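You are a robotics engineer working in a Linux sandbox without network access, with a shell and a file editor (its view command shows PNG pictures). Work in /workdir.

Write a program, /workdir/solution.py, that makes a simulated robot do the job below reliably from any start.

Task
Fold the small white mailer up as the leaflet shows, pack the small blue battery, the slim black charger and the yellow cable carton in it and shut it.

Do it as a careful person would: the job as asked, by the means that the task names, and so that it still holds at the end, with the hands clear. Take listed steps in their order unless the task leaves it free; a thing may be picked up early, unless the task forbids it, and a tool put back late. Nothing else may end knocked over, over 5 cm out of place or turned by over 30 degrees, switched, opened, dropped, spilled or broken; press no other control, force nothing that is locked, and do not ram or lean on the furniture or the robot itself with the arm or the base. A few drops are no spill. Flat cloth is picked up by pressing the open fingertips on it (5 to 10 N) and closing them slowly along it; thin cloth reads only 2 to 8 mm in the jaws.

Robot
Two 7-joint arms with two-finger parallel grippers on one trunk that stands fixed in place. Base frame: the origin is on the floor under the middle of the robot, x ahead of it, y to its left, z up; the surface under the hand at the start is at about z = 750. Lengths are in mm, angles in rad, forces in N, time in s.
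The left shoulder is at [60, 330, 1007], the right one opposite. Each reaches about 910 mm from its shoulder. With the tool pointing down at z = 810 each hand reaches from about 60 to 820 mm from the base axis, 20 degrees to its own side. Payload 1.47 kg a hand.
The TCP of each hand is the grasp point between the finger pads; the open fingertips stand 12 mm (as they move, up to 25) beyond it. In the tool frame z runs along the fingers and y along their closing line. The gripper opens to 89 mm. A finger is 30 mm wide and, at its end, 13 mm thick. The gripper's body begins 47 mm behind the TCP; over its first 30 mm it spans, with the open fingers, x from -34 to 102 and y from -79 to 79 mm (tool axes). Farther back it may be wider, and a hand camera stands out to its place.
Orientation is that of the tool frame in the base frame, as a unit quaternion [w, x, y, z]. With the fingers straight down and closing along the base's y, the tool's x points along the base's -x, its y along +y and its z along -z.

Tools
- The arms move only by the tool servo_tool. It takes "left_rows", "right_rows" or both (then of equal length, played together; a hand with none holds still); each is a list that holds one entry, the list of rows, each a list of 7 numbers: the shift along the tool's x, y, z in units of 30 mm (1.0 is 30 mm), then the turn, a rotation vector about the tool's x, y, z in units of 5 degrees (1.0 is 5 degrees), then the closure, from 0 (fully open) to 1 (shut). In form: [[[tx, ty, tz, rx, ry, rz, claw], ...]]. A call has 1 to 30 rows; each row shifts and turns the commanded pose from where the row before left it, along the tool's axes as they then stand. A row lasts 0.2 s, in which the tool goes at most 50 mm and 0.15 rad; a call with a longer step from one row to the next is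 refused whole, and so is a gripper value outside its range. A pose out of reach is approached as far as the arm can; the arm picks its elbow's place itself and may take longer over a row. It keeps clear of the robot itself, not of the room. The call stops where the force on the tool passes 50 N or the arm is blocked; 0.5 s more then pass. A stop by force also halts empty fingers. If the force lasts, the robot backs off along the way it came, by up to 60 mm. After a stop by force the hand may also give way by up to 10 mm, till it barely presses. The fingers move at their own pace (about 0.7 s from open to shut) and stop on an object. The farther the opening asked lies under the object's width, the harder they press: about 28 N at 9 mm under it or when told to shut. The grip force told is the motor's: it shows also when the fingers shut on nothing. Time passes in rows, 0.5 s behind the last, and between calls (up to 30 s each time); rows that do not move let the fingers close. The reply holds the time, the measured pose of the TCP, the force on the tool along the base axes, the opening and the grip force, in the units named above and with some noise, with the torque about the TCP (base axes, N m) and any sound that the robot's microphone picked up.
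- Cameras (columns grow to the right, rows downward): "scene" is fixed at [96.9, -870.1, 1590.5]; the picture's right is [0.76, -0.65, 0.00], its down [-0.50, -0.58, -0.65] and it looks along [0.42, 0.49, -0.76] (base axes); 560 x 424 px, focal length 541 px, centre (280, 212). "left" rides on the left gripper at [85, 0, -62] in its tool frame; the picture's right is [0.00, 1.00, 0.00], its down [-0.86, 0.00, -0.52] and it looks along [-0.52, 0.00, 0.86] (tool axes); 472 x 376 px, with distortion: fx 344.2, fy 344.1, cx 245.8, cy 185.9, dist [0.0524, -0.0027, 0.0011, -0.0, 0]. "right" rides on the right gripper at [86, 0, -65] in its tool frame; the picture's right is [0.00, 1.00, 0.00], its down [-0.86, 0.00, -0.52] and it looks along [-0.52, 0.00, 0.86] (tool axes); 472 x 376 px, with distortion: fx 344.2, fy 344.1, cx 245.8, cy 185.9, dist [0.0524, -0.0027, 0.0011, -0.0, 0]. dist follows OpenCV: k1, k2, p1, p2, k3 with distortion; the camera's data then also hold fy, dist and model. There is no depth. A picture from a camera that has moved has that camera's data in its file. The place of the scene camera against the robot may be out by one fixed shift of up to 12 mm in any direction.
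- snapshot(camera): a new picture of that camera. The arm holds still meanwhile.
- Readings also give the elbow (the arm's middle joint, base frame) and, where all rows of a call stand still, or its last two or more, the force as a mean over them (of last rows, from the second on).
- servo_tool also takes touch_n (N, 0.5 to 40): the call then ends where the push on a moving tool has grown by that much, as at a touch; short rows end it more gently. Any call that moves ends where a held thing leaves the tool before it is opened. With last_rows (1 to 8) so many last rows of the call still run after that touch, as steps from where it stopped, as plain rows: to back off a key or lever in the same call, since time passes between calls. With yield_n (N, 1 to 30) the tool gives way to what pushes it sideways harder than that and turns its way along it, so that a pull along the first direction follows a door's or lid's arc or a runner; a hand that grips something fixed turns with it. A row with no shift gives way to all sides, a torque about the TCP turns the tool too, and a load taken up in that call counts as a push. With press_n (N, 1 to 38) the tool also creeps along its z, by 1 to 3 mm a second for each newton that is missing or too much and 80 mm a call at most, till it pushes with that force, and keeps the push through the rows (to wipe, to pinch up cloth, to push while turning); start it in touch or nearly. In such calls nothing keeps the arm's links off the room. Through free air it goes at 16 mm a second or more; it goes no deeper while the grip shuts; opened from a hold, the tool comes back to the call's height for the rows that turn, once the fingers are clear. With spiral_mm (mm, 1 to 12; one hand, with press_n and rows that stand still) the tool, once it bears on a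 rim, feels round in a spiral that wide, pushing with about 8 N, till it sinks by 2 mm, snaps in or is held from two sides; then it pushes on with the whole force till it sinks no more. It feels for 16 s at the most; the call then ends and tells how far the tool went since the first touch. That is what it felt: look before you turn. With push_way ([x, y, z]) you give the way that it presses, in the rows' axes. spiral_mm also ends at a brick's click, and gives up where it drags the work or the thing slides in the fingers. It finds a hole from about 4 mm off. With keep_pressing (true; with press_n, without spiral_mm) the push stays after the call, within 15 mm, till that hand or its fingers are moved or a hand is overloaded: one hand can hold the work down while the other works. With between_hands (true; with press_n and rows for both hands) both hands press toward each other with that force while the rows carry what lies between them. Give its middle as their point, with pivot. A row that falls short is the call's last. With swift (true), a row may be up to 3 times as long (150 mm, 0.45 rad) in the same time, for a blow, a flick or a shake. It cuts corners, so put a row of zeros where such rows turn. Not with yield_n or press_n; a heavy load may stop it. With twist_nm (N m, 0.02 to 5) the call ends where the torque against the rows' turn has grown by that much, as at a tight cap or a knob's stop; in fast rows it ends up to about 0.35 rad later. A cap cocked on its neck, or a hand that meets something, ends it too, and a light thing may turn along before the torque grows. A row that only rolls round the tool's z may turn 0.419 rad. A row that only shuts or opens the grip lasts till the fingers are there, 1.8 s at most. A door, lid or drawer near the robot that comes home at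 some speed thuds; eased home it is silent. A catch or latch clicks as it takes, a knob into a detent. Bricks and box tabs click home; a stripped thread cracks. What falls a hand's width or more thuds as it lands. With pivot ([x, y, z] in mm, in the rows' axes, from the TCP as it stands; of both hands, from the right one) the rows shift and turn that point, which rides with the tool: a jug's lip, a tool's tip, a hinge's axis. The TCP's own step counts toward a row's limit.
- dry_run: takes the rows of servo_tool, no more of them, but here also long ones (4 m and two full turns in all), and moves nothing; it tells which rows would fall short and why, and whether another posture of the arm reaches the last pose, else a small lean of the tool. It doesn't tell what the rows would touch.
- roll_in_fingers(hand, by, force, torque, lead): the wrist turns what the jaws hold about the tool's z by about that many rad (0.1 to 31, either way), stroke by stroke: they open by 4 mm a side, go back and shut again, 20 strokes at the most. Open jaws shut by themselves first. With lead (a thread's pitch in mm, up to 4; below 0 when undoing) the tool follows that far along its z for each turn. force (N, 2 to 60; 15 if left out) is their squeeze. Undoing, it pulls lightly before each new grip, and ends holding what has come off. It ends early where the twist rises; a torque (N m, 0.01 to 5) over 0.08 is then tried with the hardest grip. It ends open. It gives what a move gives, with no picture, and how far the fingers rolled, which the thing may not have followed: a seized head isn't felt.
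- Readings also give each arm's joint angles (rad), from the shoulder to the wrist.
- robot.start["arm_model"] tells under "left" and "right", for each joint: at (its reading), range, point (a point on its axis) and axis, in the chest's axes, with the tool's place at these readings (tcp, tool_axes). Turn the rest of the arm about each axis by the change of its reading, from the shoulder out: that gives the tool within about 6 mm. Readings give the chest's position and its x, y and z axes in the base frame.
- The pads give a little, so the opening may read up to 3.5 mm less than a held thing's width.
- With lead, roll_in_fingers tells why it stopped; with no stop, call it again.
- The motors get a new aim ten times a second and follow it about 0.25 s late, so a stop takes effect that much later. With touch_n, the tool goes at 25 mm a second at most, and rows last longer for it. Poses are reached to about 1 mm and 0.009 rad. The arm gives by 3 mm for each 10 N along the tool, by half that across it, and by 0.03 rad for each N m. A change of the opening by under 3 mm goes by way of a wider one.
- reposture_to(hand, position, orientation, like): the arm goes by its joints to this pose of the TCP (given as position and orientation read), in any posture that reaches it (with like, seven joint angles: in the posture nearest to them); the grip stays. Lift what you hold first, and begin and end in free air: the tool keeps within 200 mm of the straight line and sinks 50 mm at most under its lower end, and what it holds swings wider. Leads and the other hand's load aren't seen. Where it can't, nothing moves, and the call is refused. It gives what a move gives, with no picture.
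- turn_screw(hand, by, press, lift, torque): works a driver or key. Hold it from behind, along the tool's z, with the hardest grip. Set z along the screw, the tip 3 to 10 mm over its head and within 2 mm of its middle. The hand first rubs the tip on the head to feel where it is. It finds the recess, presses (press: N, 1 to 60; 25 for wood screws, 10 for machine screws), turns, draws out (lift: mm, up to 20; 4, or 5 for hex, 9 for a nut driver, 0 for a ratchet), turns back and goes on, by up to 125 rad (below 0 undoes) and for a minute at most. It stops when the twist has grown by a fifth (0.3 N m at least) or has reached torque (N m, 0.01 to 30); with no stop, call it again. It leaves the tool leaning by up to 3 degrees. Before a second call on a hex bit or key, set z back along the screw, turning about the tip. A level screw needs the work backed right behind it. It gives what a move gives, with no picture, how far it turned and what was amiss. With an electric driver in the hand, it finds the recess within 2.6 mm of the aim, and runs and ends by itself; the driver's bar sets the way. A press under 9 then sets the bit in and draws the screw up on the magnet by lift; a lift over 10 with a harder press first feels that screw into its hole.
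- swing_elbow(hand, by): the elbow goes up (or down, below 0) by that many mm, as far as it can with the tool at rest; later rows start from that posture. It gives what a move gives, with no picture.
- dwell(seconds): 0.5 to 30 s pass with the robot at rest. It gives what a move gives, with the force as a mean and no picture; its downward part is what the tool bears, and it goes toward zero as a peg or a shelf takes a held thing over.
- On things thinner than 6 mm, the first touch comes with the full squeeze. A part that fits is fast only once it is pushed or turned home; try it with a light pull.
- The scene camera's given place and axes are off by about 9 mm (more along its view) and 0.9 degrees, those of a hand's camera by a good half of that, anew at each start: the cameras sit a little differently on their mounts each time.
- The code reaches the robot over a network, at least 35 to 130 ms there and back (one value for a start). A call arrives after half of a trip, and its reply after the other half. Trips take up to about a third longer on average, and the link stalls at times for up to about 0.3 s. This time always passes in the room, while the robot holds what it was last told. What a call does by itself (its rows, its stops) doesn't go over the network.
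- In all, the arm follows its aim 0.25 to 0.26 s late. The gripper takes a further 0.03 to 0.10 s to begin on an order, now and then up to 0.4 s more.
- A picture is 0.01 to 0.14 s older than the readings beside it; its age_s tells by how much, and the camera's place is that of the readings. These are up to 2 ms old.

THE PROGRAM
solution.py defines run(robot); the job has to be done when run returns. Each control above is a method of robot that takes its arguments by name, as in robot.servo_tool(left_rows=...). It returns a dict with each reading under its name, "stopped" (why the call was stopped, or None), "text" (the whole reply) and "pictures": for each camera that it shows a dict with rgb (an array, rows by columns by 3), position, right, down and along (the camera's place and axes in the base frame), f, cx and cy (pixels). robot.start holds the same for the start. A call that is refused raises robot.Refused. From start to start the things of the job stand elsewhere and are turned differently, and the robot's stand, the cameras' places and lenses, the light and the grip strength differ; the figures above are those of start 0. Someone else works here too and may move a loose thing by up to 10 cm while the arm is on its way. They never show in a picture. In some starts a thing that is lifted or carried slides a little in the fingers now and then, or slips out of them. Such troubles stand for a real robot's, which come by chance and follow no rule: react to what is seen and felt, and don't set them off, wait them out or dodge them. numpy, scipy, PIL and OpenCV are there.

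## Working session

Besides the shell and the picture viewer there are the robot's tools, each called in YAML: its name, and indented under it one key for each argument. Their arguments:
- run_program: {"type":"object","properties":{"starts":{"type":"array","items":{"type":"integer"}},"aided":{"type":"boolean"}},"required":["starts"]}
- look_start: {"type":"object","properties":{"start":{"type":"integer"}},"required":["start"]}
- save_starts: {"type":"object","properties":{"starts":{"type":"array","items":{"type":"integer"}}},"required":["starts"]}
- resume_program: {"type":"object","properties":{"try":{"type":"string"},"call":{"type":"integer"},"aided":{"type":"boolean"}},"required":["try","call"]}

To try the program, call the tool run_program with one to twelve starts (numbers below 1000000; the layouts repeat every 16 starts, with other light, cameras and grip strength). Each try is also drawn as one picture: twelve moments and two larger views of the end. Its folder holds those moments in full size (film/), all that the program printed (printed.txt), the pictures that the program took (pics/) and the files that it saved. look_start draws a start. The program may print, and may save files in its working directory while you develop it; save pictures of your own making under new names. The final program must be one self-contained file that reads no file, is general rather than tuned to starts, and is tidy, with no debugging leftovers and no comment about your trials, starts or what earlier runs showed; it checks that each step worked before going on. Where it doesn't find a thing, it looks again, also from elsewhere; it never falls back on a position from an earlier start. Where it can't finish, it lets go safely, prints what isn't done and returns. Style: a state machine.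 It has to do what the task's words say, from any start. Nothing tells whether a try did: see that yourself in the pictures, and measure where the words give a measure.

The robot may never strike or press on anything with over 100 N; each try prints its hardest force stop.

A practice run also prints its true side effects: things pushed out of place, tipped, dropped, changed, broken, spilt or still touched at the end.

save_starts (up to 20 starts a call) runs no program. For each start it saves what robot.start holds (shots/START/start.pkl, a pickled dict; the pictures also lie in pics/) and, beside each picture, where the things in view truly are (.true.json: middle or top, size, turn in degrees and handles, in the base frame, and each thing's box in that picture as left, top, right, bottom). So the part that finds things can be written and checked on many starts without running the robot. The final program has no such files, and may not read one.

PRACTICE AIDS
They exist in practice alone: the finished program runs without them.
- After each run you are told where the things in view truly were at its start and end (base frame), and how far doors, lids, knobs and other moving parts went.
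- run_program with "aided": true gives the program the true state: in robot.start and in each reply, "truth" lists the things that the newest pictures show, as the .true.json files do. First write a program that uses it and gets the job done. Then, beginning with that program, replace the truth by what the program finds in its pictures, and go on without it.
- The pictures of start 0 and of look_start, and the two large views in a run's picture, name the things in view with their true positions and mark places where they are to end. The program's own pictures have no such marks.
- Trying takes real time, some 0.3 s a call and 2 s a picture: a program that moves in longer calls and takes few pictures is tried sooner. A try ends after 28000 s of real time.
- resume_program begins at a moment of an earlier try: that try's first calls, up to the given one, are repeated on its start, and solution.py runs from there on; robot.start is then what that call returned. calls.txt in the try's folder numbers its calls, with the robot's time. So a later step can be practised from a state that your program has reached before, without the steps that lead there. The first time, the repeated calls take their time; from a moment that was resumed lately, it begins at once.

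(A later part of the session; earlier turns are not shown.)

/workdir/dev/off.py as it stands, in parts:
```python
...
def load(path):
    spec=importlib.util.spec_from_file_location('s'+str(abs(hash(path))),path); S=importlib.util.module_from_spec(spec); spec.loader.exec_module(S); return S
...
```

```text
truly, parts that move: small white mailer right inner wall turns from 90 (shut) to 0 (open) degrees: 0 at the start, -0.2 to 107.7 on the way, 87.3 at the end; small white mailer right wall top turns from 90 (shut) to 0 (open) degrees: -0 at the start, -0.9 to 96.1 on the way, 92 at the end; small white mailer right front ear turns from 90 (shut) to 0 (open) degrees: -0 at the start, -37.3 to 172 on the way, 89.4 at the end; small white mailer right outer wall turns from 90 (shut) to 0 (open) degrees: -0 at the start, -0 to 90.7 on the way, 89.5 at the end; small white mailer left front ear turns from 90 (shut) to 0 (open) degrees: -0 at the start, -37.3 to 172 on the way, 89.4 at the end; small white mailer left wall top turns from 90 (shut) to 0 (open) degrees: -0 at the start, -0 to 95.8 on the way, 90.2 at the end; small white mailer left inner wall turns from 90 (shut) to 0 (open) degrees: 0 at the start, 0 to 108.2 on the way, 89.2 at the end; small white mailer left outer wall turns from 90 (shut) to 0 (open) degrees: -0 at the start, -0 to 90.7 on the way, 89.5 at the end
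The mailer is folded, packed and shut.

start 249: the program ran to its end; ended at 692 s after 335 calls; force stops 0; side effects: none; picture: runs/107_start249/film.png
truly, at the start (base frame, mm): small white mailer middle [613.0, 115.0, 751.0], turned 3.0 degrees; small blue battery middle [635.0, 436.0, 759.0], turned 129.0 degrees; small white mailer inside top [613.0, 119.0, 753.0], turned 3.0 degrees; slim black charger middle [742.0, -61.0, 758.0], turned -30.0 degrees; yellow cable carton middle [733.0, -169.0, 758.0], turned 28.0 degrees; small white mailer left back ear middle [501.0, 190.0, 751.0], turned to 0.0 degrees (shut 90.0, open 0.0); small white mailer left inner wall middle [425.0, 104.0, 751.0], turned to -0.0 degrees (shut 90.0, open 0.0); small white mailer left wall top middle [459.0, 106.0, 751.0], turned to -0.0 degrees (shut 90.0, open 0.0); small white mailer left lid wing middle [504.0, 273.0, 751.0], turned to 0.0 degrees (shut 90.0, open 0.0); small white mailer left outer wall middle [494.0, 108.0, 751.0], turned to -0.0 degrees (shut 90.0, open 0.0); small white mailer back wall middle [608.0, 198.0, 751.0], turned to -0.0 degrees (shut 90.0, open 0.0); small white mailer left front ear middle [511.0, 28.0, 751.0], turned to -0.0 degrees (shut 90.0, open 0.0); small white mailer lid middle [603.0, 280.0, 751.0], turned to -0.0 degrees (shut 90.0, open 0.0); small white mailer tuck flap middle [599.0, 357.0, 751.0], turned to -0.0 degrees (shut 90.0, open 0.0); small white mailer front wall middle [618.0, 33.0, 751.0], turned to 0.0 degrees (shut 90.0, open 0.0); small white mailer right lid wing middle [703.0, 285.0, 751.0], turned to 0.0 degrees (shut 90.0, open 0.0)
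truly, at the end (base frame, mm): small white mailer left wall top middle [442.0, 175.0, 815.0], turned to 87.8 degrees (shut 90.0, open 0.0); small white mailer left outer wall middle [442.0, 178.0, 783.0], turned to 89.5 degrees (shut 90.0, open 0.0); small white mailer left lid wing middle [445.0, 166.0, 789.0], turned to 90.1 degrees (shut 90.0, open 0.0); small white mailer left inner wall middle [442.0, 171.0, 784.0], turned to 91.6 degrees (shut 90.0, open 0.0); small white mailer left front ear middle [410.0, 176.0, 784.0], turned to 89.4 degrees (shut 90.0, open 0.0); small white mailer right wall top middle [437.0, 4.0, 814.0], turned to 91.5 degrees (shut 90.0, open 0.0); small white mailer lid middle [442.0, 89.0, 812.0], turned to 93.1 degrees (shut 90.0, open 0.0); small white mailer right outer wall middle [437.0, 1.0, 783.0], turned to 89.5 degrees (shut 90.0, open 0.0); small white mailer right lid wing middle [440.0, 12.0, 789.0], turned to 90.4 degrees (shut 90.0, open 0.0); small white mailer right inner wall middle [437.0, 8.0, 784.0], turned to 87.8 degrees (shut 90.0, open 0.0); small white mailer right front ear middle [405.0, 5.0, 784.0], turned to 89.5 degrees (shut 90.0, open 0.0); small white mailer back wall middle [491.0, 88.0, 783.0], turned to 89.5 degrees (shut 90.0, open 0.0); small white mailer tuck flap middle [391.0, 91.0, 782.0], turned to 86.1 degrees (shut 90.0, open 0.0); small white mailer front wall middle [385.0, 91.0, 783.0], turned to 84.0 degrees (shut 90.0, open 0.0); mailer leaflet middle [689.0, -444.0, 883.0], turned -88.0 degrees
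truly, parts that move: small white mailer left back ear turns from 90 (shut) to 0 (open) degrees: 0 at the start, -47.9 to 172 on the way, 89.4 at the end; small white mailer left inner wall turns from 90 (shut) to 0 (open) degrees: -0 at the start, -0 to 106.9 on the way, 91.6 at the end; small white mailer left wall top turns from 90 (shut) to 0 (open) degrees: -0 at the start, -0.1 to 97.7 on the way, 87.8 at the end; small white mailer left lid wing turns from 90 (shut) to 0 (open) degrees: 0 at the start, 0 to 172 on the way, 90.1 at the end; small white mailer left outer wall turns from 90 (shut) to 0 (open) degrees: -0 at the start, -0 to 90.4 on the way, 89.5 at the end; small white mailer back wall turns from 90 (shut) to 0 (open) degrees: -0 at the start, -0 to 154.6 on the way, 89.5 at the end; small white mailer left front ear turns from 90 (shut) to 0 (open) degrees: -0 at the start, -31 to 172 on the way, 89.4 at the end; small white mailer lid turns from 90 (shut) to 0 (open) degrees: -0 at the start, -6.4 to 93.2 on the way, 93.1 at the end
The mailer is folded, packed and shut.

start 251: the program ran to its end; ended at 730 s after 352 calls; force stops 0; side effects: none; picture: runs/107_start251/film.png
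truly, at the start (base frame, mm): small white mailer middle [580.0, -80.0, 751.0], turned -83.0 degrees; small blue battery middle [708.0, 208.0, 759.0], turned 17.0 degrees; small white mailer inside top [584.0, -79.0, 753.0], turned -83.0 degrees; slim black charger middle [728.0, -272.0, 758.0], turned -133.0 degrees; yellow cable carton middle [795.0, -387.0, 758.0], turned -79.0 degrees; small white mailer right front ear middle [512.0, -197.0, 751.0], turned to -0.0 degrees (shut 90.0, open 0.0); small white mailer left front ear middle [485.0, 17.0, 751.0], turned to -0.0 degrees (shut 90.0, open 0.0); small white mailer front wall middle [498.0, -90.0, 751.0], turned to 0.0 degrees (shut 90.0, open 0.0); small white mailer left inner wall middle [555.0, 108.0, 751.0], turned to -0.0 degrees (shut 90.0, open 0.0); small white mailer left wall top middle [560.0, 74.0, 751.0], turned to -0.0 degrees (shut 90.0, open 0.0); small white mailer right wall top middle [599.0, -233.0, 751.0], turned to -0.0 degrees (shut 90.0, open 0.0); small white mailer right outer wall middle [595.0, -199.0, 751.0], turned to -0.0 degrees (shut 90.0, open 0.0); small white mailer right inner wall middle [604.0, -267.0, 751.0], turned to -0.0 degrees (shut 90.0, open 0.0); small white mailer left outer wall middle [564.0, 39.0, 751.0], turned to -0.0 degrees (shut 90.0, open 0.0); red switch of the socket block middle [530.0, 355.0, 778.0], turned to -12.0 degrees (shut -12.0, open 12.0); small white mailer left back ear middle [647.0, 37.0, 751.0], turned to 0.0 degrees (shut 90.0, open 0.0)
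truly, at the end (base frame, mm): small white mailer left wall top middle [452.0, 97.0, 815.0], turned to 87.6 degrees (shut 90.0, open 0.0); small white mailer left outer wall middle [452.0, 101.0, 783.0], turned to 89.5 degrees (shut 90.0, open 0.0); small white mailer left lid wing middle [456.0, 89.0, 789.0], turned to 90.3 degrees (shut 90.0, open 0.0); small white mailer left inner wall middle [452.0, 93.0, 784.0], turned to 91.7 degrees (shut 90.0, open 0.0); small white mailer left front ear middle [420.0, 97.0, 784.0], turned to 89.4 degrees (shut 90.0, open 0.0); small white mailer right wall top middle [453.0, -73.0, 814.0], turned to 92.2 degrees (shut 90.0, open 0.0); small white mailer lid middle [456.0, 12.0, 812.0], turned to 94.2 degrees (shut 90.0, open 0.0); small white mailer right outer wall middle [453.0, -77.0, 783.0], turned to 89.5 degrees (shut 90.0, open 0.0); small white mailer right lid wing middle [458.0, -65.0, 789.0], turned to 90.7 degrees (shut 90.0, open 0.0); small white mailer right front ear middle [421.0, -73.0, 784.0], turned to 89.4 degrees (shut 90.0, open 0.0); small white mailer right inner wall middle [453.0, -69.0, 784.0], turned to 87.1 degrees (shut 90.0, open 0.0); small white mailer right back ear middle [483.0, -73.0, 782.0], turned to 89.4 degrees (shut 90.0, open 0.0); small white mailer back wall middle [505.0, 12.0, 783.0], turned to 88.4 degrees (shut 90.0, open 0.0); small white mailer tuck flap middle [405.0, 12.0, 782.0], turned to 84.9 degrees (shut 90.0, open 0.0); small white mailer front wall middle [398.0, 11.0, 783.0], turned to 84.2 degrees (shut 90.0, open 0.0)
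truly, parts that move: small white mailer right front ear turns from 90 (shut) to 0 (open) degrees: -0 at the start, -0.2 to 172 on the way, 89.4 at the end; small white mailer left front ear turns from 90 (shut) to 0 (open) degrees: -0 at the start, -0 to 172 on the way, 89.4 at the end; small white mailer front wall turns from 90 (shut) to 0 (open) degrees: 0 at the start, 0 to 133.1 on the way, 84.2 at the end; small white mailer left inner wall turns from 90 (shut) to 0 (open) degrees: -0 at the start, -0 to 100.8 on the way, 91.7 at the end; small white mailer left wall top turns from 90 (shut) to 0 (open) degrees: -0 at the start, -0 to 97.1 on the way, 87.6 at the end; small white mailer right wall top turns from 90 (shut) to 0 (open) degrees: -0 at the start, -1.1 to 97.2 on the way, 92.2 at the end; small white mailer right outer wall turns from 90 (shut) to 0 (open) degrees: -0 at the start, -0 to 90.5 on the way, 89.5 at the end; small white mailer right inner wall turns from 90 (shut) to 0 (open) degrees: -0 at the start, -0.1 to 108.3 on the way, 87.1 at the end
Trouble in "pack the charger": the slim black charger is not in the fingers
The mailer is folded, packed and shut.

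start 254: the program ran to its end; ended at 690 s after 347 calls; force stops 0; side effects: none; picture: runs/107_start254/film.png
truly, at the start (base frame, mm): small white mailer middle [480.0, -29.0, 751.0], turned -63.0 degrees; small blue battery middle [563.0, 220.0, 759.0], turned 41.0 degrees; small white mailer inside top [484.0, -27.0, 753.0], turned -63.0 degrees; slim black charger middle [561.0, -391.0, 758.0], turned 63.0 degrees; yellow cable carton middle [655.0, -299.0, 758.0], turned 7.0 degrees; small white mailer left outer wall middle [426.0, 78.0, 751.0], turned to -0.0 degrees (shut 90.0, open 0.0); small white mailer left wall top middle [411.0, 109.0, 751.0], turned to -0.0 degrees (shut 90.0, open 0.0); small white mailer left back ear middle [505.0, 104.0, 751.0], turned to 0.0 degrees (shut 90.0, open 0.0); small white mailer left inner wall middle [396.0, 140.0, 751.0], turned to -0.0 degrees (shut 90.0, open 0.0); small white mailer left front ear middle [359.0, 30.0, 751.0], turned to -0.0 degrees (shut 90.0, open 0.0); small white mailer back wall middle [555.0, 8.0, 751.0], turned to -0.0 degrees (shut 90.0, open 0.0); small white mailer left lid wing middle [582.0, 134.0, 751.0], turned to 0.0 degrees (shut 90.0, open 0.0); small white mailer front wall middle [406.0, -66.0, 751.0], turned to 0.0 degrees (shut 90.0, open 0.0); small white mailer lid middle [627.0, 45.0, 751.0], turned to -0.0 degrees (shut 90.0, open 0.0); small white mailer right back ear middle [601.0, -89.0, 751.0], turned to 0.0 degrees (shut 90.0, open 0.0); small white mailer tuck flap middle [697.0, 79.0, 751.0], turned to -0.0 degrees (shut 90.0, open 0.0)
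truly, at the end (base frame, mm): small white mailer left wall top middle [388.0, 46.0, 815.0], turned to 86.2 degrees (shut 90.0, open 0.0); small white mailer left outer wall middle [388.0, 49.0, 783.0], turned to 89.5 degrees (shut 90.0, open 0.0); small white mailer left lid wing middle [392.0, 37.0, 789.0], turned to 89.8 degrees (shut 90.0, open 0.0); small white mailer left inner wall middle [388.0, 42.0, 784.0], turned to 93.2 degrees (shut 90.0, open 0.0); small white mailer left front ear middle [356.0, 47.0, 784.0], turned to 89.4 degrees (shut 90.0, open 0.0); small white mailer right wall top middle [381.0, -125.0, 814.0], turned to 92.8 degrees (shut 90.0, open 0.0); small white mailer lid middle [387.0, -40.0, 812.0], turned to 93.7 degrees (shut 90.0, open 0.0); small white mailer right outer wall middle [381.0, -128.0, 783.0], turned to 89.5 degrees (shut 90.0, open 0.0); small white mailer right lid wing middle [385.0, -117.0, 789.0], turned to 90.2 degrees (shut 90.0, open 0.0); small white mailer right front ear middle [349.0, -123.0, 784.0], turned to 89.4 degrees (shut 90.0, open 0.0); small white mailer right inner wall middle [381.0, -121.0, 784.0], turned to 86.6 degrees (shut 90.0, open 0.0); small white mailer right back ear middle [410.0, -126.0, 782.0], turned to 89.4 degrees (shut 90.0, open 0.0); small white mailer back wall middle [436.0, -42.0, 783.0], turned to 88.9 degrees (shut 90.0, open 0.0); small white mailer tuck flap middle [337.0, -38.0, 782.0], turned to 85.5 degrees (shut 90.0, open 0.0); small white mailer front wall middle [330.0, -37.0, 783.0], turned to 84.4 degrees (shut 90.0, open 0.0)
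truly, parts that move: small white mailer left outer wall turns from 90 (shut) to 0 (open) degrees: -0 at the start, -0 to 90.7 on the way, 89.5 at the end; small white mailer left wall top turns from 90 (shut) to 0 (open) degrees: -0 at the start, -0 to 96.5 on the way, 86.2 at the end; small white mailer left back ear turns from 90 (shut) to 0 (open) degrees: 0 at the start, -43.5 to 172 on the way, 89.4 at the end; small white mailer left inner wall turns from 90 (shut) to 0 (open) degrees: -0 at the start, -0 to 109.2 on the way, 93.2 at the end; small white mailer left front ear turns from 90 (shut) to 0 (open) degrees: -0 at the start, -0 to 172 on the way, 89.4 at the end; small white mailer back wall turns from 90 (shut) to 0 (open) degrees: -0 at the start, -0 to 153.4 on the way, 88.9 at the end; small white mailer left lid wing turns from 90 (shut) to 0 (open) degrees: 0 at the start, 0 to 172 on the way, 89.8 at the end; small white mailer front wall turns from 90 (shut) to 0 (open) degrees: 0 at the start, 0 to 132.2 on the way, 84.4 at the end
The mailer is folded, packed and shut.

start 255: the program ran to its end; ended at 783 s after 374 calls; force stops 0; side effects: none; picture: runs/107_start255/film.png
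truly, at the start (base frame, mm): small white mailer middle [478.0, 22.0, 751.0], turned -81.0 degrees; small blue battery middle [532.0, 260.0, 759.0], turned 156.0 degrees; small white mailer inside top [482.0, 23.0, 753.0], turned -81.0 degrees; slim black charger middle [591.0, -328.0, 758.0], turned 149.0 degrees; yellow cable carton middle [651.0, -177.0, 758.0], turned -46.0 degrees; small white mailer left inner wall middle [449.0, 209.0, 752.0], turned to 0.0 degrees (shut 90.0, open 0.0); small white mailer left wall top middle [454.0, 175.0, 752.0], turned to 0.0 degrees (shut 90.0, open 0.0); small white mailer left outer wall middle [459.0, 141.0, 752.0], turned to 0.0 degrees (shut 90.0, open 0.0); small white mailer left front ear middle [381.0, 116.0, 751.0], turned to 0.0 degrees (shut 90.0, open 0.0); small white mailer left back ear middle [542.0, 141.0, 751.0], turned to 0.0 degrees (shut 90.0, open 0.0); red switch of the socket block middle [430.0, 405.0, 778.0], turned to -12.0 degrees (shut -12.0, open 12.0); small white mailer front wall middle [396.0, 10.0, 751.0], turned to 0.0 degrees (shut 90.0, open 0.0); small white mailer left lid wing middle [625.0, 146.0, 751.0], turned to 0.0 degrees (shut 90.0, open 0.0); small white mailer back wall middle [560.0, 35.0, 751.0], turned to -0.0 degrees (shut 90.0, open 0.0); mailer leaflet middle [595.0, -617.0, 883.0], turned -91.0 degrees; small white mailer lid middle [640.0, 47.0, 751.0], turned to -0.0 degrees (shut 90.0, open 0.0)
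truly, at the end (base frame, mm): small white mailer left wall top middle [373.0, 75.0, 815.0], turned to 90.1 degrees (shut 90.0, open 0.0); small white mailer left outer wall middle [373.0, 78.0, 783.0], turned to 89.5 degrees (shut 90.0, open 0.0); small white mailer left lid wing middle [377.0, 66.0, 789.0], turned to 90.7 degrees (shut 90.0, open 0.0); small white mailer left inner wall middle [373.0, 71.0, 784.0], turned to 89.2 degrees (shut 90.0, open 0.0); small white mailer left front ear middle [341.0, 74.0, 784.0], turned to 89.4 degrees (shut 90.0, open 0.0); small white mailer right wall top middle [375.0, -96.0, 814.0], turned to 92.5 degrees (shut 90.0, open 0.0); small white mailer lid middle [376.0, -11.0, 812.0], turned to 93.3 degrees (shut 90.0, open 0.0); small white mailer right outer wall middle [375.0, -99.0, 783.0], turned to 89.5 degrees (shut 90.0, open 0.0); small white mailer right lid wing middle [378.0, -87.0, 789.0], turned to 91.0 degrees (shut 90.0, open 0.0); small white mailer right front ear middle [343.0, -96.0, 784.0], turned to 89.5 degrees (shut 90.0, open 0.0); small white mailer right inner wall middle [375.0, -92.0, 784.0], turned to 86.8 degrees (shut 90.0, open 0.0); small white mailer back wall middle [426.0, -10.0, 783.0], turned to 89.3 degrees (shut 90.0, open 0.0); small white mailer tuck flap middle [326.0, -11.0, 782.0], turned to 86.0 degrees (shut 90.0, open 0.0); small white mailer front wall middle [319.0, -11.0, 783.0], turned to 84.3 degrees (shut 90.0, open 0.0); mailer leaflet middle [595.0, -617.0, 883.0], turned -91.0 degrees
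truly, parts that move: small white mailer left inner wall turns from 90 (shut) to 0 (open) degrees: 0 at the start, -0.1 to 109.3 on the way, 89.2 at the end; small white mailer left wall top turns from 90 (shut) to 0 (open) degrees: 0 at the start, -0.4 to 96.6 on the way, 90.1 at the end; small white mailer left outer wall turns from 90 (shut) to 0 (open) degrees: 0 at the start, -0.1 to 90.6 on the way, 89.5 at the end; small white mailer left front ear turns from 90 (shut) to 0 (open) degrees: 0 at the start, -27.9 to 172 on the way, 89.4 at the end; small white mailer left back ear turns from 90 (shut) to 0 (open) degrees: 0 at the start, -50.4 to 172 on the way, 89.4 at the end; red switch of the socket block turns from -12 (shut) to 12 (open) degrees: -12 at the start, -12 to -12 on the way, -12 at the end; small white mailer front wall turns from 90 (shut) to 0 (open) degrees: 0 at the start, 0 to 147.3 on the way, 84.3 at the end; small white mailer left lid wing turns from 90 (shut) to 0 (open) degrees: 0 at the start, 0 to 172 on the way, 90.7 at the end
Trouble in "pack the charger": there was nothing under the fingers
Trouble in "pack the charger": the slim black charger is not in the fingers
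The mailer is folded, packed and shut.

start 256: the program ran to its end; ended at 831 s after 408 calls; force stops 0; side effects: none; picture: runs/107_start256/film.png
truly, at the start (base frame, mm): small white mailer middle [433.0, -15.0, 751.0], turned -122.0 degrees; small blue battery middle [664.0, 162.0, 759.0], turned 31.0 degrees; small white mailer inside top [436.0, -17.0, 753.0], turned -122.0 degrees; slim black charger middle [604.0, -228.0, 758.0], turned -109.0 degrees; yellow cable carton middle [686.0, -320.0, 758.0], turned 59.0 degrees; small white mailer left front ear middle [420.0, 120.0, 751.0], turned to -0.0 degrees (shut 90.0, open 0.0); small white mailer left outer wall middle [496.0, 87.0, 751.0], turned to -0.0 degrees (shut 90.0, open 0.0); small white mailer left wall top middle [515.0, 117.0, 751.0], turned to -0.0 degrees (shut 90.0, open 0.0); small white mailer left inner wall middle [533.0, 146.0, 751.0], turned to -0.0 degrees (shut 90.0, open 0.0); small white mailer front wall middle [362.0, 29.0, 751.0], turned to 0.0 degrees (shut 90.0, open 0.0); small white mailer left back ear middle [559.0, 33.0, 751.0], turned to 0.0 degrees (shut 90.0, open 0.0); small white mailer right lid wing middle [519.0, -186.0, 751.0], turned to 0.0 degrees (shut 90.0, open 0.0); small white mailer right back ear middle [445.0, -149.0, 751.0], turned to 0.0 degrees (shut 90.0, open 0.0); small white mailer back wall middle [503.0, -59.0, 751.0], turned to -0.0 degrees (shut 90.0, open 0.0); small white mailer right inner wall middle [333.0, -175.0, 751.0], turned to -0.0 degrees (shut 90.0, open 0.0); small white mailer right wall top middle [351.0, -146.0, 751.0], turned to -0.0 degrees (shut 90.0, open 0.0)
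truly, at the end (base frame, mm): small white mailer middle [380.0, 104.0, 751.0], turned -90.0 degrees; small blue battery middle [365.0, -220.0, 759.0], turned 171.0 degrees; small white mailer inside top [384.0, 104.0, 753.0], turned -90.0 degrees; slim black charger middle [386.0, 156.0, 761.0], turned -90.0 degrees; yellow cable carton middle [385.0, 54.0, 761.0], turned 92.0 degrees; small white mailer tuck flap middle [444.0, 104.0, 942.0], turned to 1.0 degrees (shut 90.0, open 0.0); small white mailer lid middle [440.0, 104.0, 864.0], turned to 0.5 degrees (shut 90.0, open 0.0); small white mailer left lid wing middle [439.0, 204.0, 864.0], turned to 1.1 degrees (shut 90.0, open 0.0); small white mailer left wall top middle [379.0, 189.0, 815.0], turned to 87.9 degrees (shut 90.0, open 0.0); small white mailer front wall middle [325.0, 104.0, 782.0], turned to 83.3 degrees (shut 90.0, open 0.0); small white mailer left front ear middle [347.0, 189.0, 784.0], turned to 89.4 degrees (shut 90.0, open 0.0); small white mailer left inner wall middle [379.0, 185.0, 784.0], turned to 91.5 degrees (shut 90.0, open 0.0); small white mailer left outer wall middle [379.0, 193.0, 783.0], turned to 89.5 degrees (shut 90.0, open 0.0); small white mailer right wall top middle [380.0, 19.0, 815.0], turned to 88.4 degrees (shut 90.0, open 0.0); small white mailer right lid wing middle [440.0, 4.0, 864.0], turned to 0.0 degrees (shut 90.0, open 0.0); small white mailer back wall middle [434.0, 104.0, 783.0], turned to 85.6 degrees (shut 90.0, open 0.0)
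truly, parts that move: small white mailer left front ear turns from 90 (shut) to 0 (open) degrees: -0 at the start, -0.2 to 172 on the way, 89.4 at the end; small white mailer left outer wall turns from 90 (shut) to 0 (open) degrees: -0 at the start, -0 to 90.6 on the way, 89.5 at the end; small white mailer left wall top turns from 90 (shut) to 0 (open) degrees: -0 at the start, -0 to 97.5 on the way, 87.9 at the end; small white mailer left inner wall turns from 90 (shut) to 0 (open) degrees: -0 at the start, -0 to 108.8 on the way, 91.5 at the end; small white mailer front wall turns from 90 (shut) to 0 (open) degrees: 0 at the start, 0 to 130.9 on the way, 83.3 at the end; small white mailer left back ear turns from 90 (shut) to 0 (open) degrees: 0 at the start, -46.5 to 172 on the way, 89.4 at the end; small white mailer right lid wing turns from 90 (shut) to 0 (open) degrees: 0 at the start, 0 to 0.1 on the way, 0 at the end; small white mailer right back ear turns from 90 (shut) to 0 (open) degrees: 0 at the start, -46.5 to 172 on the way, 89.4 at the end
Trouble in "pack the battery": the arm stopped (stopped (left hand): the held thing left the tool; the commanded pose is now the measured one)
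Trouble in "pack the battery": the small blue battery is not to be seen in the mailer
Trouble in "pack the battery": the small blue battery is not where it was
Trouble in "pack the battery": the arm stopped (out of reach)
Not done: pack the battery, fold the left wing, fold the right wing, fold the flap, shut the lid

start 263: the program ran to its end; ended at 696 s after 346 calls; force stops 0; side effects: none; picture: runs/107_start263/film.png
truly, at the start (base frame, mm): small white mailer middle [342.0, 128.0, 751.0], turned -119.0 degrees; small blue battery middle [525.0, 342.0, 759.0], turned 60.0 degrees; small white mailer inside top [346.0, 126.0, 753.0], turned -119.0 degrees; slim black charger middle [621.0, -92.0, 758.0], turned 51.0 degrees; yellow cable carton middle [520.0, -169.0, 758.0], turned -167.0 degrees; small white mailer right lid wing middle [437.0, -39.0, 751.0], turned to 0.0 degrees (shut 90.0, open 0.0); small white mailer right back ear middle [361.0, -5.0, 751.0], turned to 0.0 degrees (shut 90.0, open 0.0); small white mailer left outer wall middle [400.0, 233.0, 751.0], turned to -0.0 degrees (shut 90.0, open 0.0); small white mailer left wall top middle [417.0, 264.0, 751.0], turned to -0.0 degrees (shut 90.0, open 0.0); small white mailer left inner wall middle [434.0, 294.0, 751.0], turned to -0.0 degrees (shut 90.0, open 0.0); small white mailer left front ear middle [323.0, 262.0, 751.0], turned to -0.0 degrees (shut 90.0, open 0.0); small white mailer right wall top middle [267.0, -7.0, 751.0], turned to -0.0 degrees (shut 90.0, open 0.0); small white mailer right outer wall middle [284.0, 23.0, 751.0], turned to -0.0 degrees (shut 90.0, open 0.0); small white mailer right inner wall middle [250.0, -37.0, 751.0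], turned to -0.0 degrees (shut 90.0, open 0.0); small white mailer left back ear middle [466.0, 183.0, 751.0], turned to 0.0 degrees (shut 90.0, open 0.0); small white mailer lid middle [486.0, 49.0, 751.0], turned to -0.0 degrees (shut 90.0, open 0.0)
truly, at the end (base frame, mm): small white mailer left wall top middle [380.0, 172.0, 815.0], turned to 84.2 degrees (shut 90.0, open 0.0); small white mailer left outer wall middle [380.0, 176.0, 783.0], turned to 89.6 degrees (shut 90.0, open 0.0); small white mailer left lid wing middle [383.0, 164.0, 789.0], turned to 90.2 degrees (shut 90.0, open 0.0); small white mailer left inner wall middle [380.0, 169.0, 785.0], turned to 95.1 degrees (shut 90.0, open 0.0); small white mailer left front ear middle [348.0, 173.0, 784.0], turned to 89.4 degrees (shut 90.0, open 0.0); small white mailer right wall top middle [378.0, 2.0, 814.0], turned to 91.6 degrees (shut 90.0, open 0.0); small white mailer lid middle [381.0, 87.0, 812.0], turned to 93.0 degrees (shut 90.0, open 0.0); small white mailer right outer wall middle [378.0, -1.0, 783.0], turned to 89.5 degrees (shut 90.0, open 0.0); small white mailer right lid wing middle [381.0, 10.0, 789.0], turned to 90.3 degrees (shut 90.0, open 0.0); small white mailer right inner wall middle [378.0, 6.0, 784.0], turned to 87.7 degrees (shut 90.0, open 0.0); small white mailer right front ear middle [346.0, 3.0, 784.0], turned to 89.4 degrees (shut 90.0, open 0.0); small white mailer back wall middle [430.0, 87.0, 783.0], turned to 89.6 degrees (shut 90.0, open 0.0); small white mailer tuck flap middle [331.0, 88.0, 782.0], turned to 86.3 degrees (shut 90.0, open 0.0); small white mailer front wall middle [324.0, 88.0, 783.0], turned to 84.1 degrees (shut 90.0, open 0.0); mailer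 leaflet middle [541.0, -461.0, 883.0], turned -89.0 degrees
truly, parts that move: small white mailer right lid wing turns from 90 (shut) to 0 (open) degrees: 0 at the start, 0 to 172 on the way, 90.3 at the end; small white mailer right back ear turns from 90 (shut) to 0 (open) degrees: 0 at the start, -40.2 to 172 on the way, 89.4 at the end; small white mailer left outer wall turns from 90 (shut) to 0 (open) degrees: -0 at the start, -0 to 90.8 on the way, 89.6 at the end; small white mailer left wall top turns from 90 (shut) to 0 (open) degrees: -0 at the start, -0 to 95.2 on the way, 84.2 at the end; small white mailer left inner wall turns from 90 (shut) to 0 (open) degrees: -0 at the start, -0 to 109.6 on the way, 95.1 at the end; small white mailer left front ear turns from 90 (shut) to 0 (open) degrees: -0 at the start, -0.4 to 172 on the way, 89.4 at the end; small white mailer right wall top turns from 90 (shut) to 0 (open) degrees: -0 at the start, -1.1 to 95.3 on the way, 91.6 at the end; small white mailer right outer wall turns from 90 (shut) to 0 (open) degrees: -0 at the start, -0 to 90.7 on the way, 89.5 at the end
The mailer is folded, packed and shut.

start 266: the program ran to its end; ended at 758 s after 369 calls; force stops 1, the hardest at 50 N; side effects: none; picture: runs/107_start266/film.png
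truly, at the start (base frame, mm): small white mailer middle [409.0, 86.0, 751.0], turned -121.0 degrees; small blue battery middle [665.0, 170.0, 759.0], turned -147.0 degrees; small white mailer inside top [412.0, 84.0, 753.0], turned -121.0 degrees; slim black charger middle [704.0, -88.0, 758.0], turned -147.0 degrees; yellow cable carton middle [539.0, -253.0, 758.0], turned 126.0 degrees; small white mailer left front ear middle [395.0, 220.0, 751.0], turned to -0.0 degrees (shut 90.0, open 0.0); small white mailer right lid wing middle [498.0, -85.0, 751.0], turned to 0.0 degrees (shut 90.0, open 0.0); small white mailer left outer wall middle [471.0, 189.0, 751.0], turned to -0.0 degrees (shut 90.0, open 0.0); small white mailer right back ear middle [423.0, -48.0, 751.0], turned to 0.0 degrees (shut 90.0, open 0.0); small white mailer left wall top middle [489.0, 218.0, 751.0], turned to -0.0 degrees (shut 90.0, open 0.0); small white mailer left inner wall middle [507.0, 247.0, 751.0], turned to -0.0 degrees (shut 90.0, open 0.0); small white mailer front wall middle [338.0, 129.0, 751.0], turned to 0.0 degrees (shut 90.0, open 0.0); small white mailer right inner wall middle [311.0, -76.0, 751.0], turned to -0.0 degrees (shut 90.0, open 0.0); small white mailer right wall top middle [329.0, -47.0, 751.0], turned to -0.0 degrees (shut 90.0, open 0.0); small white mailer left back ear middle [534.0, 136.0, 751.0], turned to 0.0 degrees (shut 90.0, open 0.0); small white mailer right outer wall middle [347.0, -17.0, 751.0], turned to -0.0 degrees (shut 90.0, open 0.0)
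truly, at the end (base frame, mm): small white mailer left wall top middle [383.0, 159.0, 815.0], turned to 89.4 degrees (shut 90.0, open 0.0); small white mailer left outer wall middle [383.0, 162.0, 783.0], turned to 89.6 degrees (shut 90.0, open 0.0); small white mailer left lid wing middle [385.0, 150.0, 789.0], turned to 90.6 degrees (shut 90.0, open 0.0); small white mailer left inner wall middle [383.0, 155.0, 784.0], turned to 90.0 degrees (shut 90.0, open 0.0); small white mailer left front ear middle [351.0, 159.0, 784.0], turned to 89.4 degrees (shut 90.0, open 0.0); small white mailer right wall top middle [380.0, -12.0, 814.0], turned to 92.6 degrees (shut 90.0, open 0.0); small white mailer lid middle [382.0, 73.0, 812.0], turned to 92.1 degrees (shut 90.0, open 0.0); small white mailer right outer wall middle [380.0, -15.0, 783.0], turned to 89.6 degrees (shut 90.0, open 0.0); small white mailer right lid wing middle [382.0, -4.0, 789.0], turned to 90.3 degrees (shut 90.0, open 0.0); small white mailer right front ear middle [348.0, -11.0, 784.0], turned to 89.4 degrees (shut 90.0, open 0.0); small white mailer right inner wall middle [380.0, -8.0, 784.0], turned to 86.7 degrees (shut 90.0, open 0.0); small white mailer back wall middle [432.0, 72.0, 783.0], turned to 90.6 degrees (shut 90.0, open 0.0); small white mailer tuck flap middle [333.0, 74.0, 782.0], turned to 87.3 degrees (shut 90.0, open 0.0); small white mailer front wall middle [327.0, 74.0, 783.0], turned to 84.5 degrees (shut 90.0, open 0.0); red switch of the socket block middle [430.0, 455.0, 778.0], turned to -12.0 degrees (shut -12.0, open 12.0); mailer leaflet middle [586.0, -538.0, 883.0], turned -93.0 degrees
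truly, parts that move: small white mailer left front ear turns from 90 (shut) to 0 (open) degrees: -0 at the start, -0.2 to 172 on the way, 89.4 at the end; small white mailer right lid wing turns from 90 (shut) to 0 (open) degrees: 0 at the start, 0 to 172 on the way, 90.3 at the end; small white mailer left outer wall turns from 90 (shut) to 0 (open) degrees: -0 at the start, -0 to 90.8 on the way, 89.6 at the end; small white mailer right back ear turns from 90 (shut) to 0 (open) degrees: 0 at the start, -46.6 to 172 on the way, 89.4 at the end; small white mailer left wall top turns from 90 (shut) to 0 (open) degrees: -0 at the start, -0 to 95.5 on the way, 89.4 at the end; small white mailer left inner wall turns from 90 (shut) to 0 (open) degrees: -0 at the start, -0 to 107.7 on the way, 90 at the end; small white mailer front wall turns from 90 (shut) to 0 (open) degrees: 0 at the start, 0 to 134.3 on the way, 84.5 at the end; small white mailer right inner wall turns from 90 (shut) to 0 (open) degrees: -0 at the start, -0 to 106.2 on the way, 86.7 at the end
Trouble in "fold the back wall": the arm stopped (stopped in row 3 (right hand): the force on the tool passed its limit at 50 N (the readings are from after the stop); the commanded pose is now the measured one)
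The mailer is folded, packed and shut.
```

```bash
cd /workdir; sed -n '/aside = self.home._replace(y=self.home.y + 140/,/# -------.*lid/p' dev/c_job.py | grep -v "#D$"; grep -n "^BATTERY\|^CHARGER\|^CARTON\|^Thing\|^BRISK" dev/*_*.py | grep -v "_v\|old\|swing\|settle" | cut -c1-200; grep -n "def descent" -A6 dev/c_job.py
```

```text
        aside = self.home._replace(y=self.home.y + 140 * SIDE[hand])
        goals = self.free_places(hand, thing, aside)
        self.shift_to(aside)
        try:
            self.drag(hand, thing, goals)
        finally:
            self.rise(hand)
            self.shift_to(self.home)
        self.release()
        self.park(OTHER[hand])

    def grasps(self, hand, thing):
        return abs(self.hands.width(hand) - thing.width + 1) < 4 or self.hands.mock

    def check_grasp(self, hand, thing):
        if not self.grasps(hand, thing):
            raise Trouble(f'the {thing.name} is not in the fingers')

    def pick(self, hand, thing):
        """Grasps a thing.  Returns the grasp in the frame of the place where it lay."""
        hands = self.hands
        if self.best_grasp(hand, thing, self.loose[thing])[0] < 5:
            self.drag_clear(hand, thing)
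        margin, grasp = self.best_grasp(hand, thing, self.loose[thing])
        if margin < -5:
            raise Trouble(f'there is no room to grasp the {thing.name}')
        way = self.approach(hand, thing, grasp)
        hands.move(hand, drawn_back(way, 22))
        if hands.move(hand, way, step=5, touch_n=4):
            raise Trouble(f'the fingers met the top of the {thing.name}')
        grasp = tip_at(grasp.p + grasp.R[:, 2] * tip_length(grasp.claw), grasp.R, thing.width)._replace(claw=1.)
        shut = self.within(self.loose[thing], grasp)
        hands.move(hand, slow(shut, 3), slow(shut, 2))
        self.check_grasp(hand, thing)
        return grasp

    def lay_flat(self, thing):
        """Tilts a thing that stands on its edge, to the side with more room, until it lies down by itself."""
        hand = self.hand_for(thing)
        grasp = moved(self.pick(hand, thing), 0, 0, 3)
        tilted = max((turned(grasp, side * thing.width / 2 * X, rot(Y, 38 * side)) for side in (-1, 1)),
                     key=lambda way: self.room(hand, thing, self.loose[thing], way))
        self.hands.move(hand, *(self.within(self.loose[thing], way) for way in (grasp, slow(tilted, 8))))
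        self.rise(hand)

    def locate(self, thing):
        """Searches for a thing.  If it has fallen and stands on its edge, it is laid flat."""
        shapes, self.handled = on_edge(thing) if self.handled is thing else [], None
        self.seek_things(*shapes)
        for shape in shapes:
            if shape in self.loose:
                self.lay_flat(shape)
                self.seek_things()

    def lift(self, hand, thing, grasp):
        shut = self.within(self.loose[thing], grasp)
        self.hands.move(hand, slow(moved(shut, 0, 0, 30), 2), *clenched(descent(shut)[::-1]))
        self.check_grasp(hand, thing)

    def put_back(self, hand, thing, grasp):
        hands, shut = self.hands, self.within(self.loose[thing], grasp)
        hands.travel({hand: [hands.risen(hand, OVER_LID), *clenched(descent(shut)), drawn_back(shut, 25)]})
        hands.move(hand, shut, step=5, touch_n=3)

    def look_inside(self, hand):
        """Looks straight down into the mailer."""
        way = viewing((0, 35, 10), grip(270, 90, 20), 360)
        self.hands.travel({hand: [way._replace(claw=self.hands.claw[hand])]})
        return self.look(hand)

    def put(self, hand, thing, u, push):
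        """Sets the held thing down in the mailer at `u`, and pushes it on to one side."""
        hands, R = self.hands, grip(270, 270, 10)

        def at(u, z, width, rows=1):
            return tip_at((u, 3, z), R, width, rows)

        def held(z):
            return at(u, z, thing.width)._replace(claw=1.)

        before = hands.frame
        if self.look_inside(hand)[1] < 8:   # the held thing hides much, so only a clear change counts
            hands.frame = before
        self.check_grasp(hand, thing)
        # For the thing that goes between the others, the fingers stay above these.
        low = thing.height - 10 + CARD if push else CHARGER.height + CARD + 4.5
        hands.move(hand, moved(held(OVER_LID), 0, -25, 0), held(130), held(90))
        hands.move(hand, held(low), step=5, touch_n=4)
        height = max(low, hands.tip(hand)[2])
        if height > 48:
            raise Trouble(f'something is in the way of the {thing.name}')
        ways = [at(u, height, thing.width + 8, 4), at(u, max(height, 30), thing.width + 8, 2)]
        if push and height < low + 10:
            inner, last = u - push * (thing.width / 2 + 15), push * (60.5 - thing.width)
            ways += [at(inner, 30, 0, 3), at(inner, 12, 0, 2), at(last, 12, 0, 6), at(last - 6 * push, 14, 0)]
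        hands.move(hand, *ways, drawn_back(slow(ways[-1], 2), 90),
                   moved(drawn_back(ways[-1], 90), 0, -10, OVER_LID - 100))

    def pack(self, thing, u, push):
        self.release()
        if thing not in self.loose:
            self.locate(thing)
        hand, self.handled = self.hand_for(thing), thing
        if thing in self.loose:   # else it may have slipped from the fingers into the mailer
            grasp = self.pick(hand, thing)
            if not push:
                faces = [place.x - math.copysign(other.width / 2, place.x) for other, place in self.packed.items()]
                u = np.clip(sum(faces) / 2, -10, 10)
            try:
                self.lift(hand, thing, grasp)
                self.put(hand, thing, u, push)
            except (Trouble, self.robot.Refused):
                if self.grasps(hand, thing):
                    self.put_back(hand, thing, grasp)
                raise
            del self.loose[thing]
        score, place = self.eyes.find_thing(self.look_inside(hand)[:1], thing, self.hands.frame, 70, packed=True)
        frame = self.hands.frame
        u, v, _ = frame.local(place.origin)
        if score < 0.5 or abs(v) > CREASE - thing.width / 2 + 5:
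            raise Trouble(f'the {thing.name} is not to be seen in the mailer')
        self.packed[thing] = Frame(u, v, wrap(2 * (place.yaw - frame.yaw)) / 2)

    # ------------------------------------------------------------ the lid
dev/a_base.py:32:BRISK = dict(step=48., turn=0.14)      # the most that a row shifts and turns (rad)
dev/b_eyes.py:56:Thing = namedtuple('Thing', 'name colour width length height label')   # label: the width of the print on its top
dev/b_eyes.py:57:BATTERY = Thing('small blue battery', 'blue', 55., 71., 19., 42.)
dev/b_eyes.py:58:CHARGER = Thing('slim black charger', 'black', 36., 56., 16., 10.)
dev/b_eyes.py:59:CARTON = Thing('yellow cable carton', 'yellow', 40., 75., 16., 12.)
90:def descent(way):
91-    """Two poses on the way down to a thing: one higher than the lid, and one from which the camera sees it well."""
92-    near = drawn_back(way, 130)._replace(claw=min(way.claw, claw_for(70)))
93-    return moved(near, 0, 0, OVER_LID + 15 - near.p[2]), near
94-
95-
96-def gap(one, other):
```

```bash
cd /workdir && for s in 244 256; do echo "-- $s"; awk '$2>500' runs/107_start$s/calls.txt | head -120 | awk '{printf "%s:%s%s ", $1,$2,($4=="servo_tool"?"":substr($4,1,4))}'; echo; ls runs/107_start$s/pics | grep png | tail -42 | tr '\n' ' '; echo; done
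```

```text
-- 244
251:500.9 252:502.4 253:504.0 254:506.3 255:511.5 256:511.5snap 257:514.2 258:518.1 259:523.9 260:525.3 261:525.3snap 262:528.6 263:530.1 264:535.6repo 265:536.7 266:536.8snap 267:539.1 268:540.6 269:542.2 270:544.7 271:546.8 272:547.5 273:548.5 274:554.8repo 275:555.8 276:557.1 277:558.6 278:558.7snap 279:558.7snap 280:564.7 281:565.8 282:565.9snap 283:565.9snap 284:572.0 285:573.7 286:573.8snap 287:573.8snap 288:579.3 289:581.0 290:581.0snap 291:581.1snap 292:586.5 293:588.0 294:588.1snap 295:588.1snap 296:594.1 297:595.6 298:595.6snap 299:597.4 300:599.9 301:602.0 302:604.1 303:604.1snap 304:604.2snap 305:609.6 306:610.8 307:610.8snap 308:610.9snap 309:616.4 310:618.1 311:618.1snap 312:618.2snap 313:624.3 314:626.6 315:626.6snap 316:626.7snap 317:632.8 318:635.1 319:635.2snap 320:635.2snap 321:641.6 322:643.1 323:643.2snap 324:644.9 325:646.7 326:648.0 327:650.1 328:650.2snap 329:650.2snap 330:655.2 331:657.1 332:657.1snap 333:657.2snap 334:662.6 335:665.0 336:665.0snap 337:665.0snap 338:671.0 339:673.3 340:673.4snap 341:673.4snap 342:678.8 343:681.1 344:681.2snap 345:681.2snap 346:687.0 347:688.5 348:688.6snap 349:691.1 350:692.9 351:695.0 352:697.2 353:697.2snap 354:697.2snap 355:702.3 356:704.2 357:704.2snap 358:704.3snap 359:709.7 360:711.1 361:711.1snap 362:711.2snap 363:716.5 364:718.3 365:718.3snap 366:718.4snap 367:723.8 368:726.1 369:726.1snap 370:726.2snap 
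404_left.png 405_right.png 408_left.png 409_right.png 413_left.png 414_right.png 417_left.png 418_right.png 421_right.png 426_left.png 427_right.png 430_left.png 431_right.png 435_left.png 436_right.png 439_left.png 440_right.png 443_left.png 444_right.png 447_right.png 452_left.png 453_right.png 457_left.png 458_right.png 461_left.png 462_right.png 465_left.png 466_right.png 469_left.png 470_right.png 473_right.png 478_left.png 479_right.png 483_left.png 484_right.png 487_left.png 488_right.png 491_left.png 492_right.png 495_left.png 496_right.png 499_right.png 
-- 256
244:502.3repo 245:503.5 246:503.6snap 247:505.4 248:507.0 249:508.6 250:511.5 251:514.1 252:514.2snap 253:517.7 254:522.0 255:527.9 256:530.0 257:530.1snap 258:533.6 259:535.1 260:541.1repo 261:542.3 262:542.4snap 263:544.0 264:545.6 265:547.2 266:549.4 267:554.8repo 268:556.6 269:558.4 270:559.8 271:561.2 272:561.3snap 273:561.5snap 274:566.5 275:568.5 276:568.6snap 277:568.7snap 278:574.0 279:576.4 280:576.5snap 281:576.6snap 282:582.3 283:584.7 284:584.8snap 285:584.9snap 286:591.2 287:593.6 288:593.7snap 289:593.8snap 290:599.6 291:601.8 292:601.9snap 293:603.6 294:606.2 295:607.8 296:610.0 297:610.1snap 298:610.2snap 299:616.1 300:618.1 301:618.2snap 302:618.3snap 303:623.8 304:626.0 305:626.0snap 306:626.1snap 307:631.9 308:634.3 309:634.4snap 310:634.5snap 311:640.0 312:641.8 313:641.9snap 314:642.0snap 315:647.6 316:654.3 317:658.6 318:660.1repo 319:661.6repo 320:661.7snap 321:664.6 322:666.2 323:668.7 324:669.7 325:670.7 326:672.1repo 327:672.2snap 328:675.9 329:679.3 330:689.6 331:689.7snap 332:692.2 333:693.0 334:695.5 335:696.5 336:697.6 337:703.4 338:706.5 339:708.9 340:711.3 341:712.9repo 342:714.4repo 343:715.6 344:718.4repo 345:719.9 346:722.4repo 347:724.7repo 348:725.5 349:725.6snap 350:727.5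 351:728.8 352:729.8 353:730.7 354:732.1 355:736.2repo 356:737.8 357:739.9 358:740.0snap 359:740.1snap 360:742.8 361:744.9 362:745.0snap 363:745.1snap 
259_right.png 266_right.png 271_right.png 277_right.png 289_right.png 295_right.png 301_right.png 306_left.png 317_left.png 318_right.png 321_left.png 322_right.png 325_left.png 326_right.png 329_left.png 330_right.png 334_left.png 335_right.png 338_right.png 343_left.png 344_right.png 347_left.png 348_right.png 352_left.png 353_right.png 356_left.png 357_right.png 360_left.png 361_right.png 368_left.png 375_right.png 379_right.png 398_right.png 408_left.png 409_right.png 412_left.png 413_right.png 416_left.png 417_right.png 425_left.png 433_right.png 437_right.png 
```

```bash
cd /workdir && ls runs/107_start244/pics | grep png | awk -F_ '$1>255 && $1<345' | tr '\n' ' '; echo; grep -c snapshot runs/107_start244/calls.txt; awk '$4=="snapshot" && $1>225 && $1<300 {printf "%s:%s ", $1,$2}' runs/107_start244/calls.txt; echo; cat dev/mont.py | head -20; python3 - <<'E'
import json,glob
for f in sorted(glob.glob('/workdir/runs/107_start244/pics/*.json')):
    n=int(f.split('/')[-1][:3])
    if 270<n<345:
        j=json.load(open(f)); print(f.split('/')[-1][:-5], [round(x) for x in j['position']], end='; ')
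E
```

```text
261_left.png 262_right.png 266_right.png 272_right.png 278_right.png 281_right.png 291_right.png 297_right.png 303_right.png 308_left.png 321_left.png 322_right.png 325_left.png 326_right.png 329_left.png 330_right.png 334_left.png 335_right.png 338_left.png 339_right.png 342_right.png 
103
227:442.6 233:452.4 238:467.3 241:483.6 250:499.3 256:511.5 261:525.3 266:536.8 278:558.7 279:558.7 282:565.9 283:565.9 286:573.8 287:573.8 290:581.0 291:581.1 294:588.1 295:588.1 298:595.6 
import sys
from PIL import Image, ImageDraw
d=sys.argv[1]; names=sys.argv[2:]; c=3 if len(names)<=6 else 4
W,H=(472,376) if c==3 else (378,301)
im=Image.new('RGB',(W*c,H*((len(names)+c-1)//c)))
for i,n in enumerate(names):
    p=Image.open(f'{d}/pics/{n}.png').convert('RGB').resize((W,H)); ImageDraw.Draw(p).text((4,4),n,fill=(255,0,0))
    im.paste(p,((i%c)*W,(i//c)*H))
im.save('/workdir/pics/a.png')
272_right [338, 93, 1115]; 278_right [341, 98, 1117]; 281_right [598, -22, 934]; 291_right [702, -84, 953]; 297_right [339, 96, 1117]; 303_right [339, 98, 1117]; 308_left [623, 467, 953]; 321_left [444, 242, 1126]; 322_right [443, -51, 1125]; 325_left [378, 334, 1140]; 326_right [375, -142, 1141]; 329_left [504, 182, 1143]; 330_right [471, -12, 1147]; 334_left [303, 275, 1151]; 335_right [304, -82, 1150]; 338_left [501, 183, 1161]; 339_right [451, -17, 1158]; 342_right [340, 97, 1119]; 
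```

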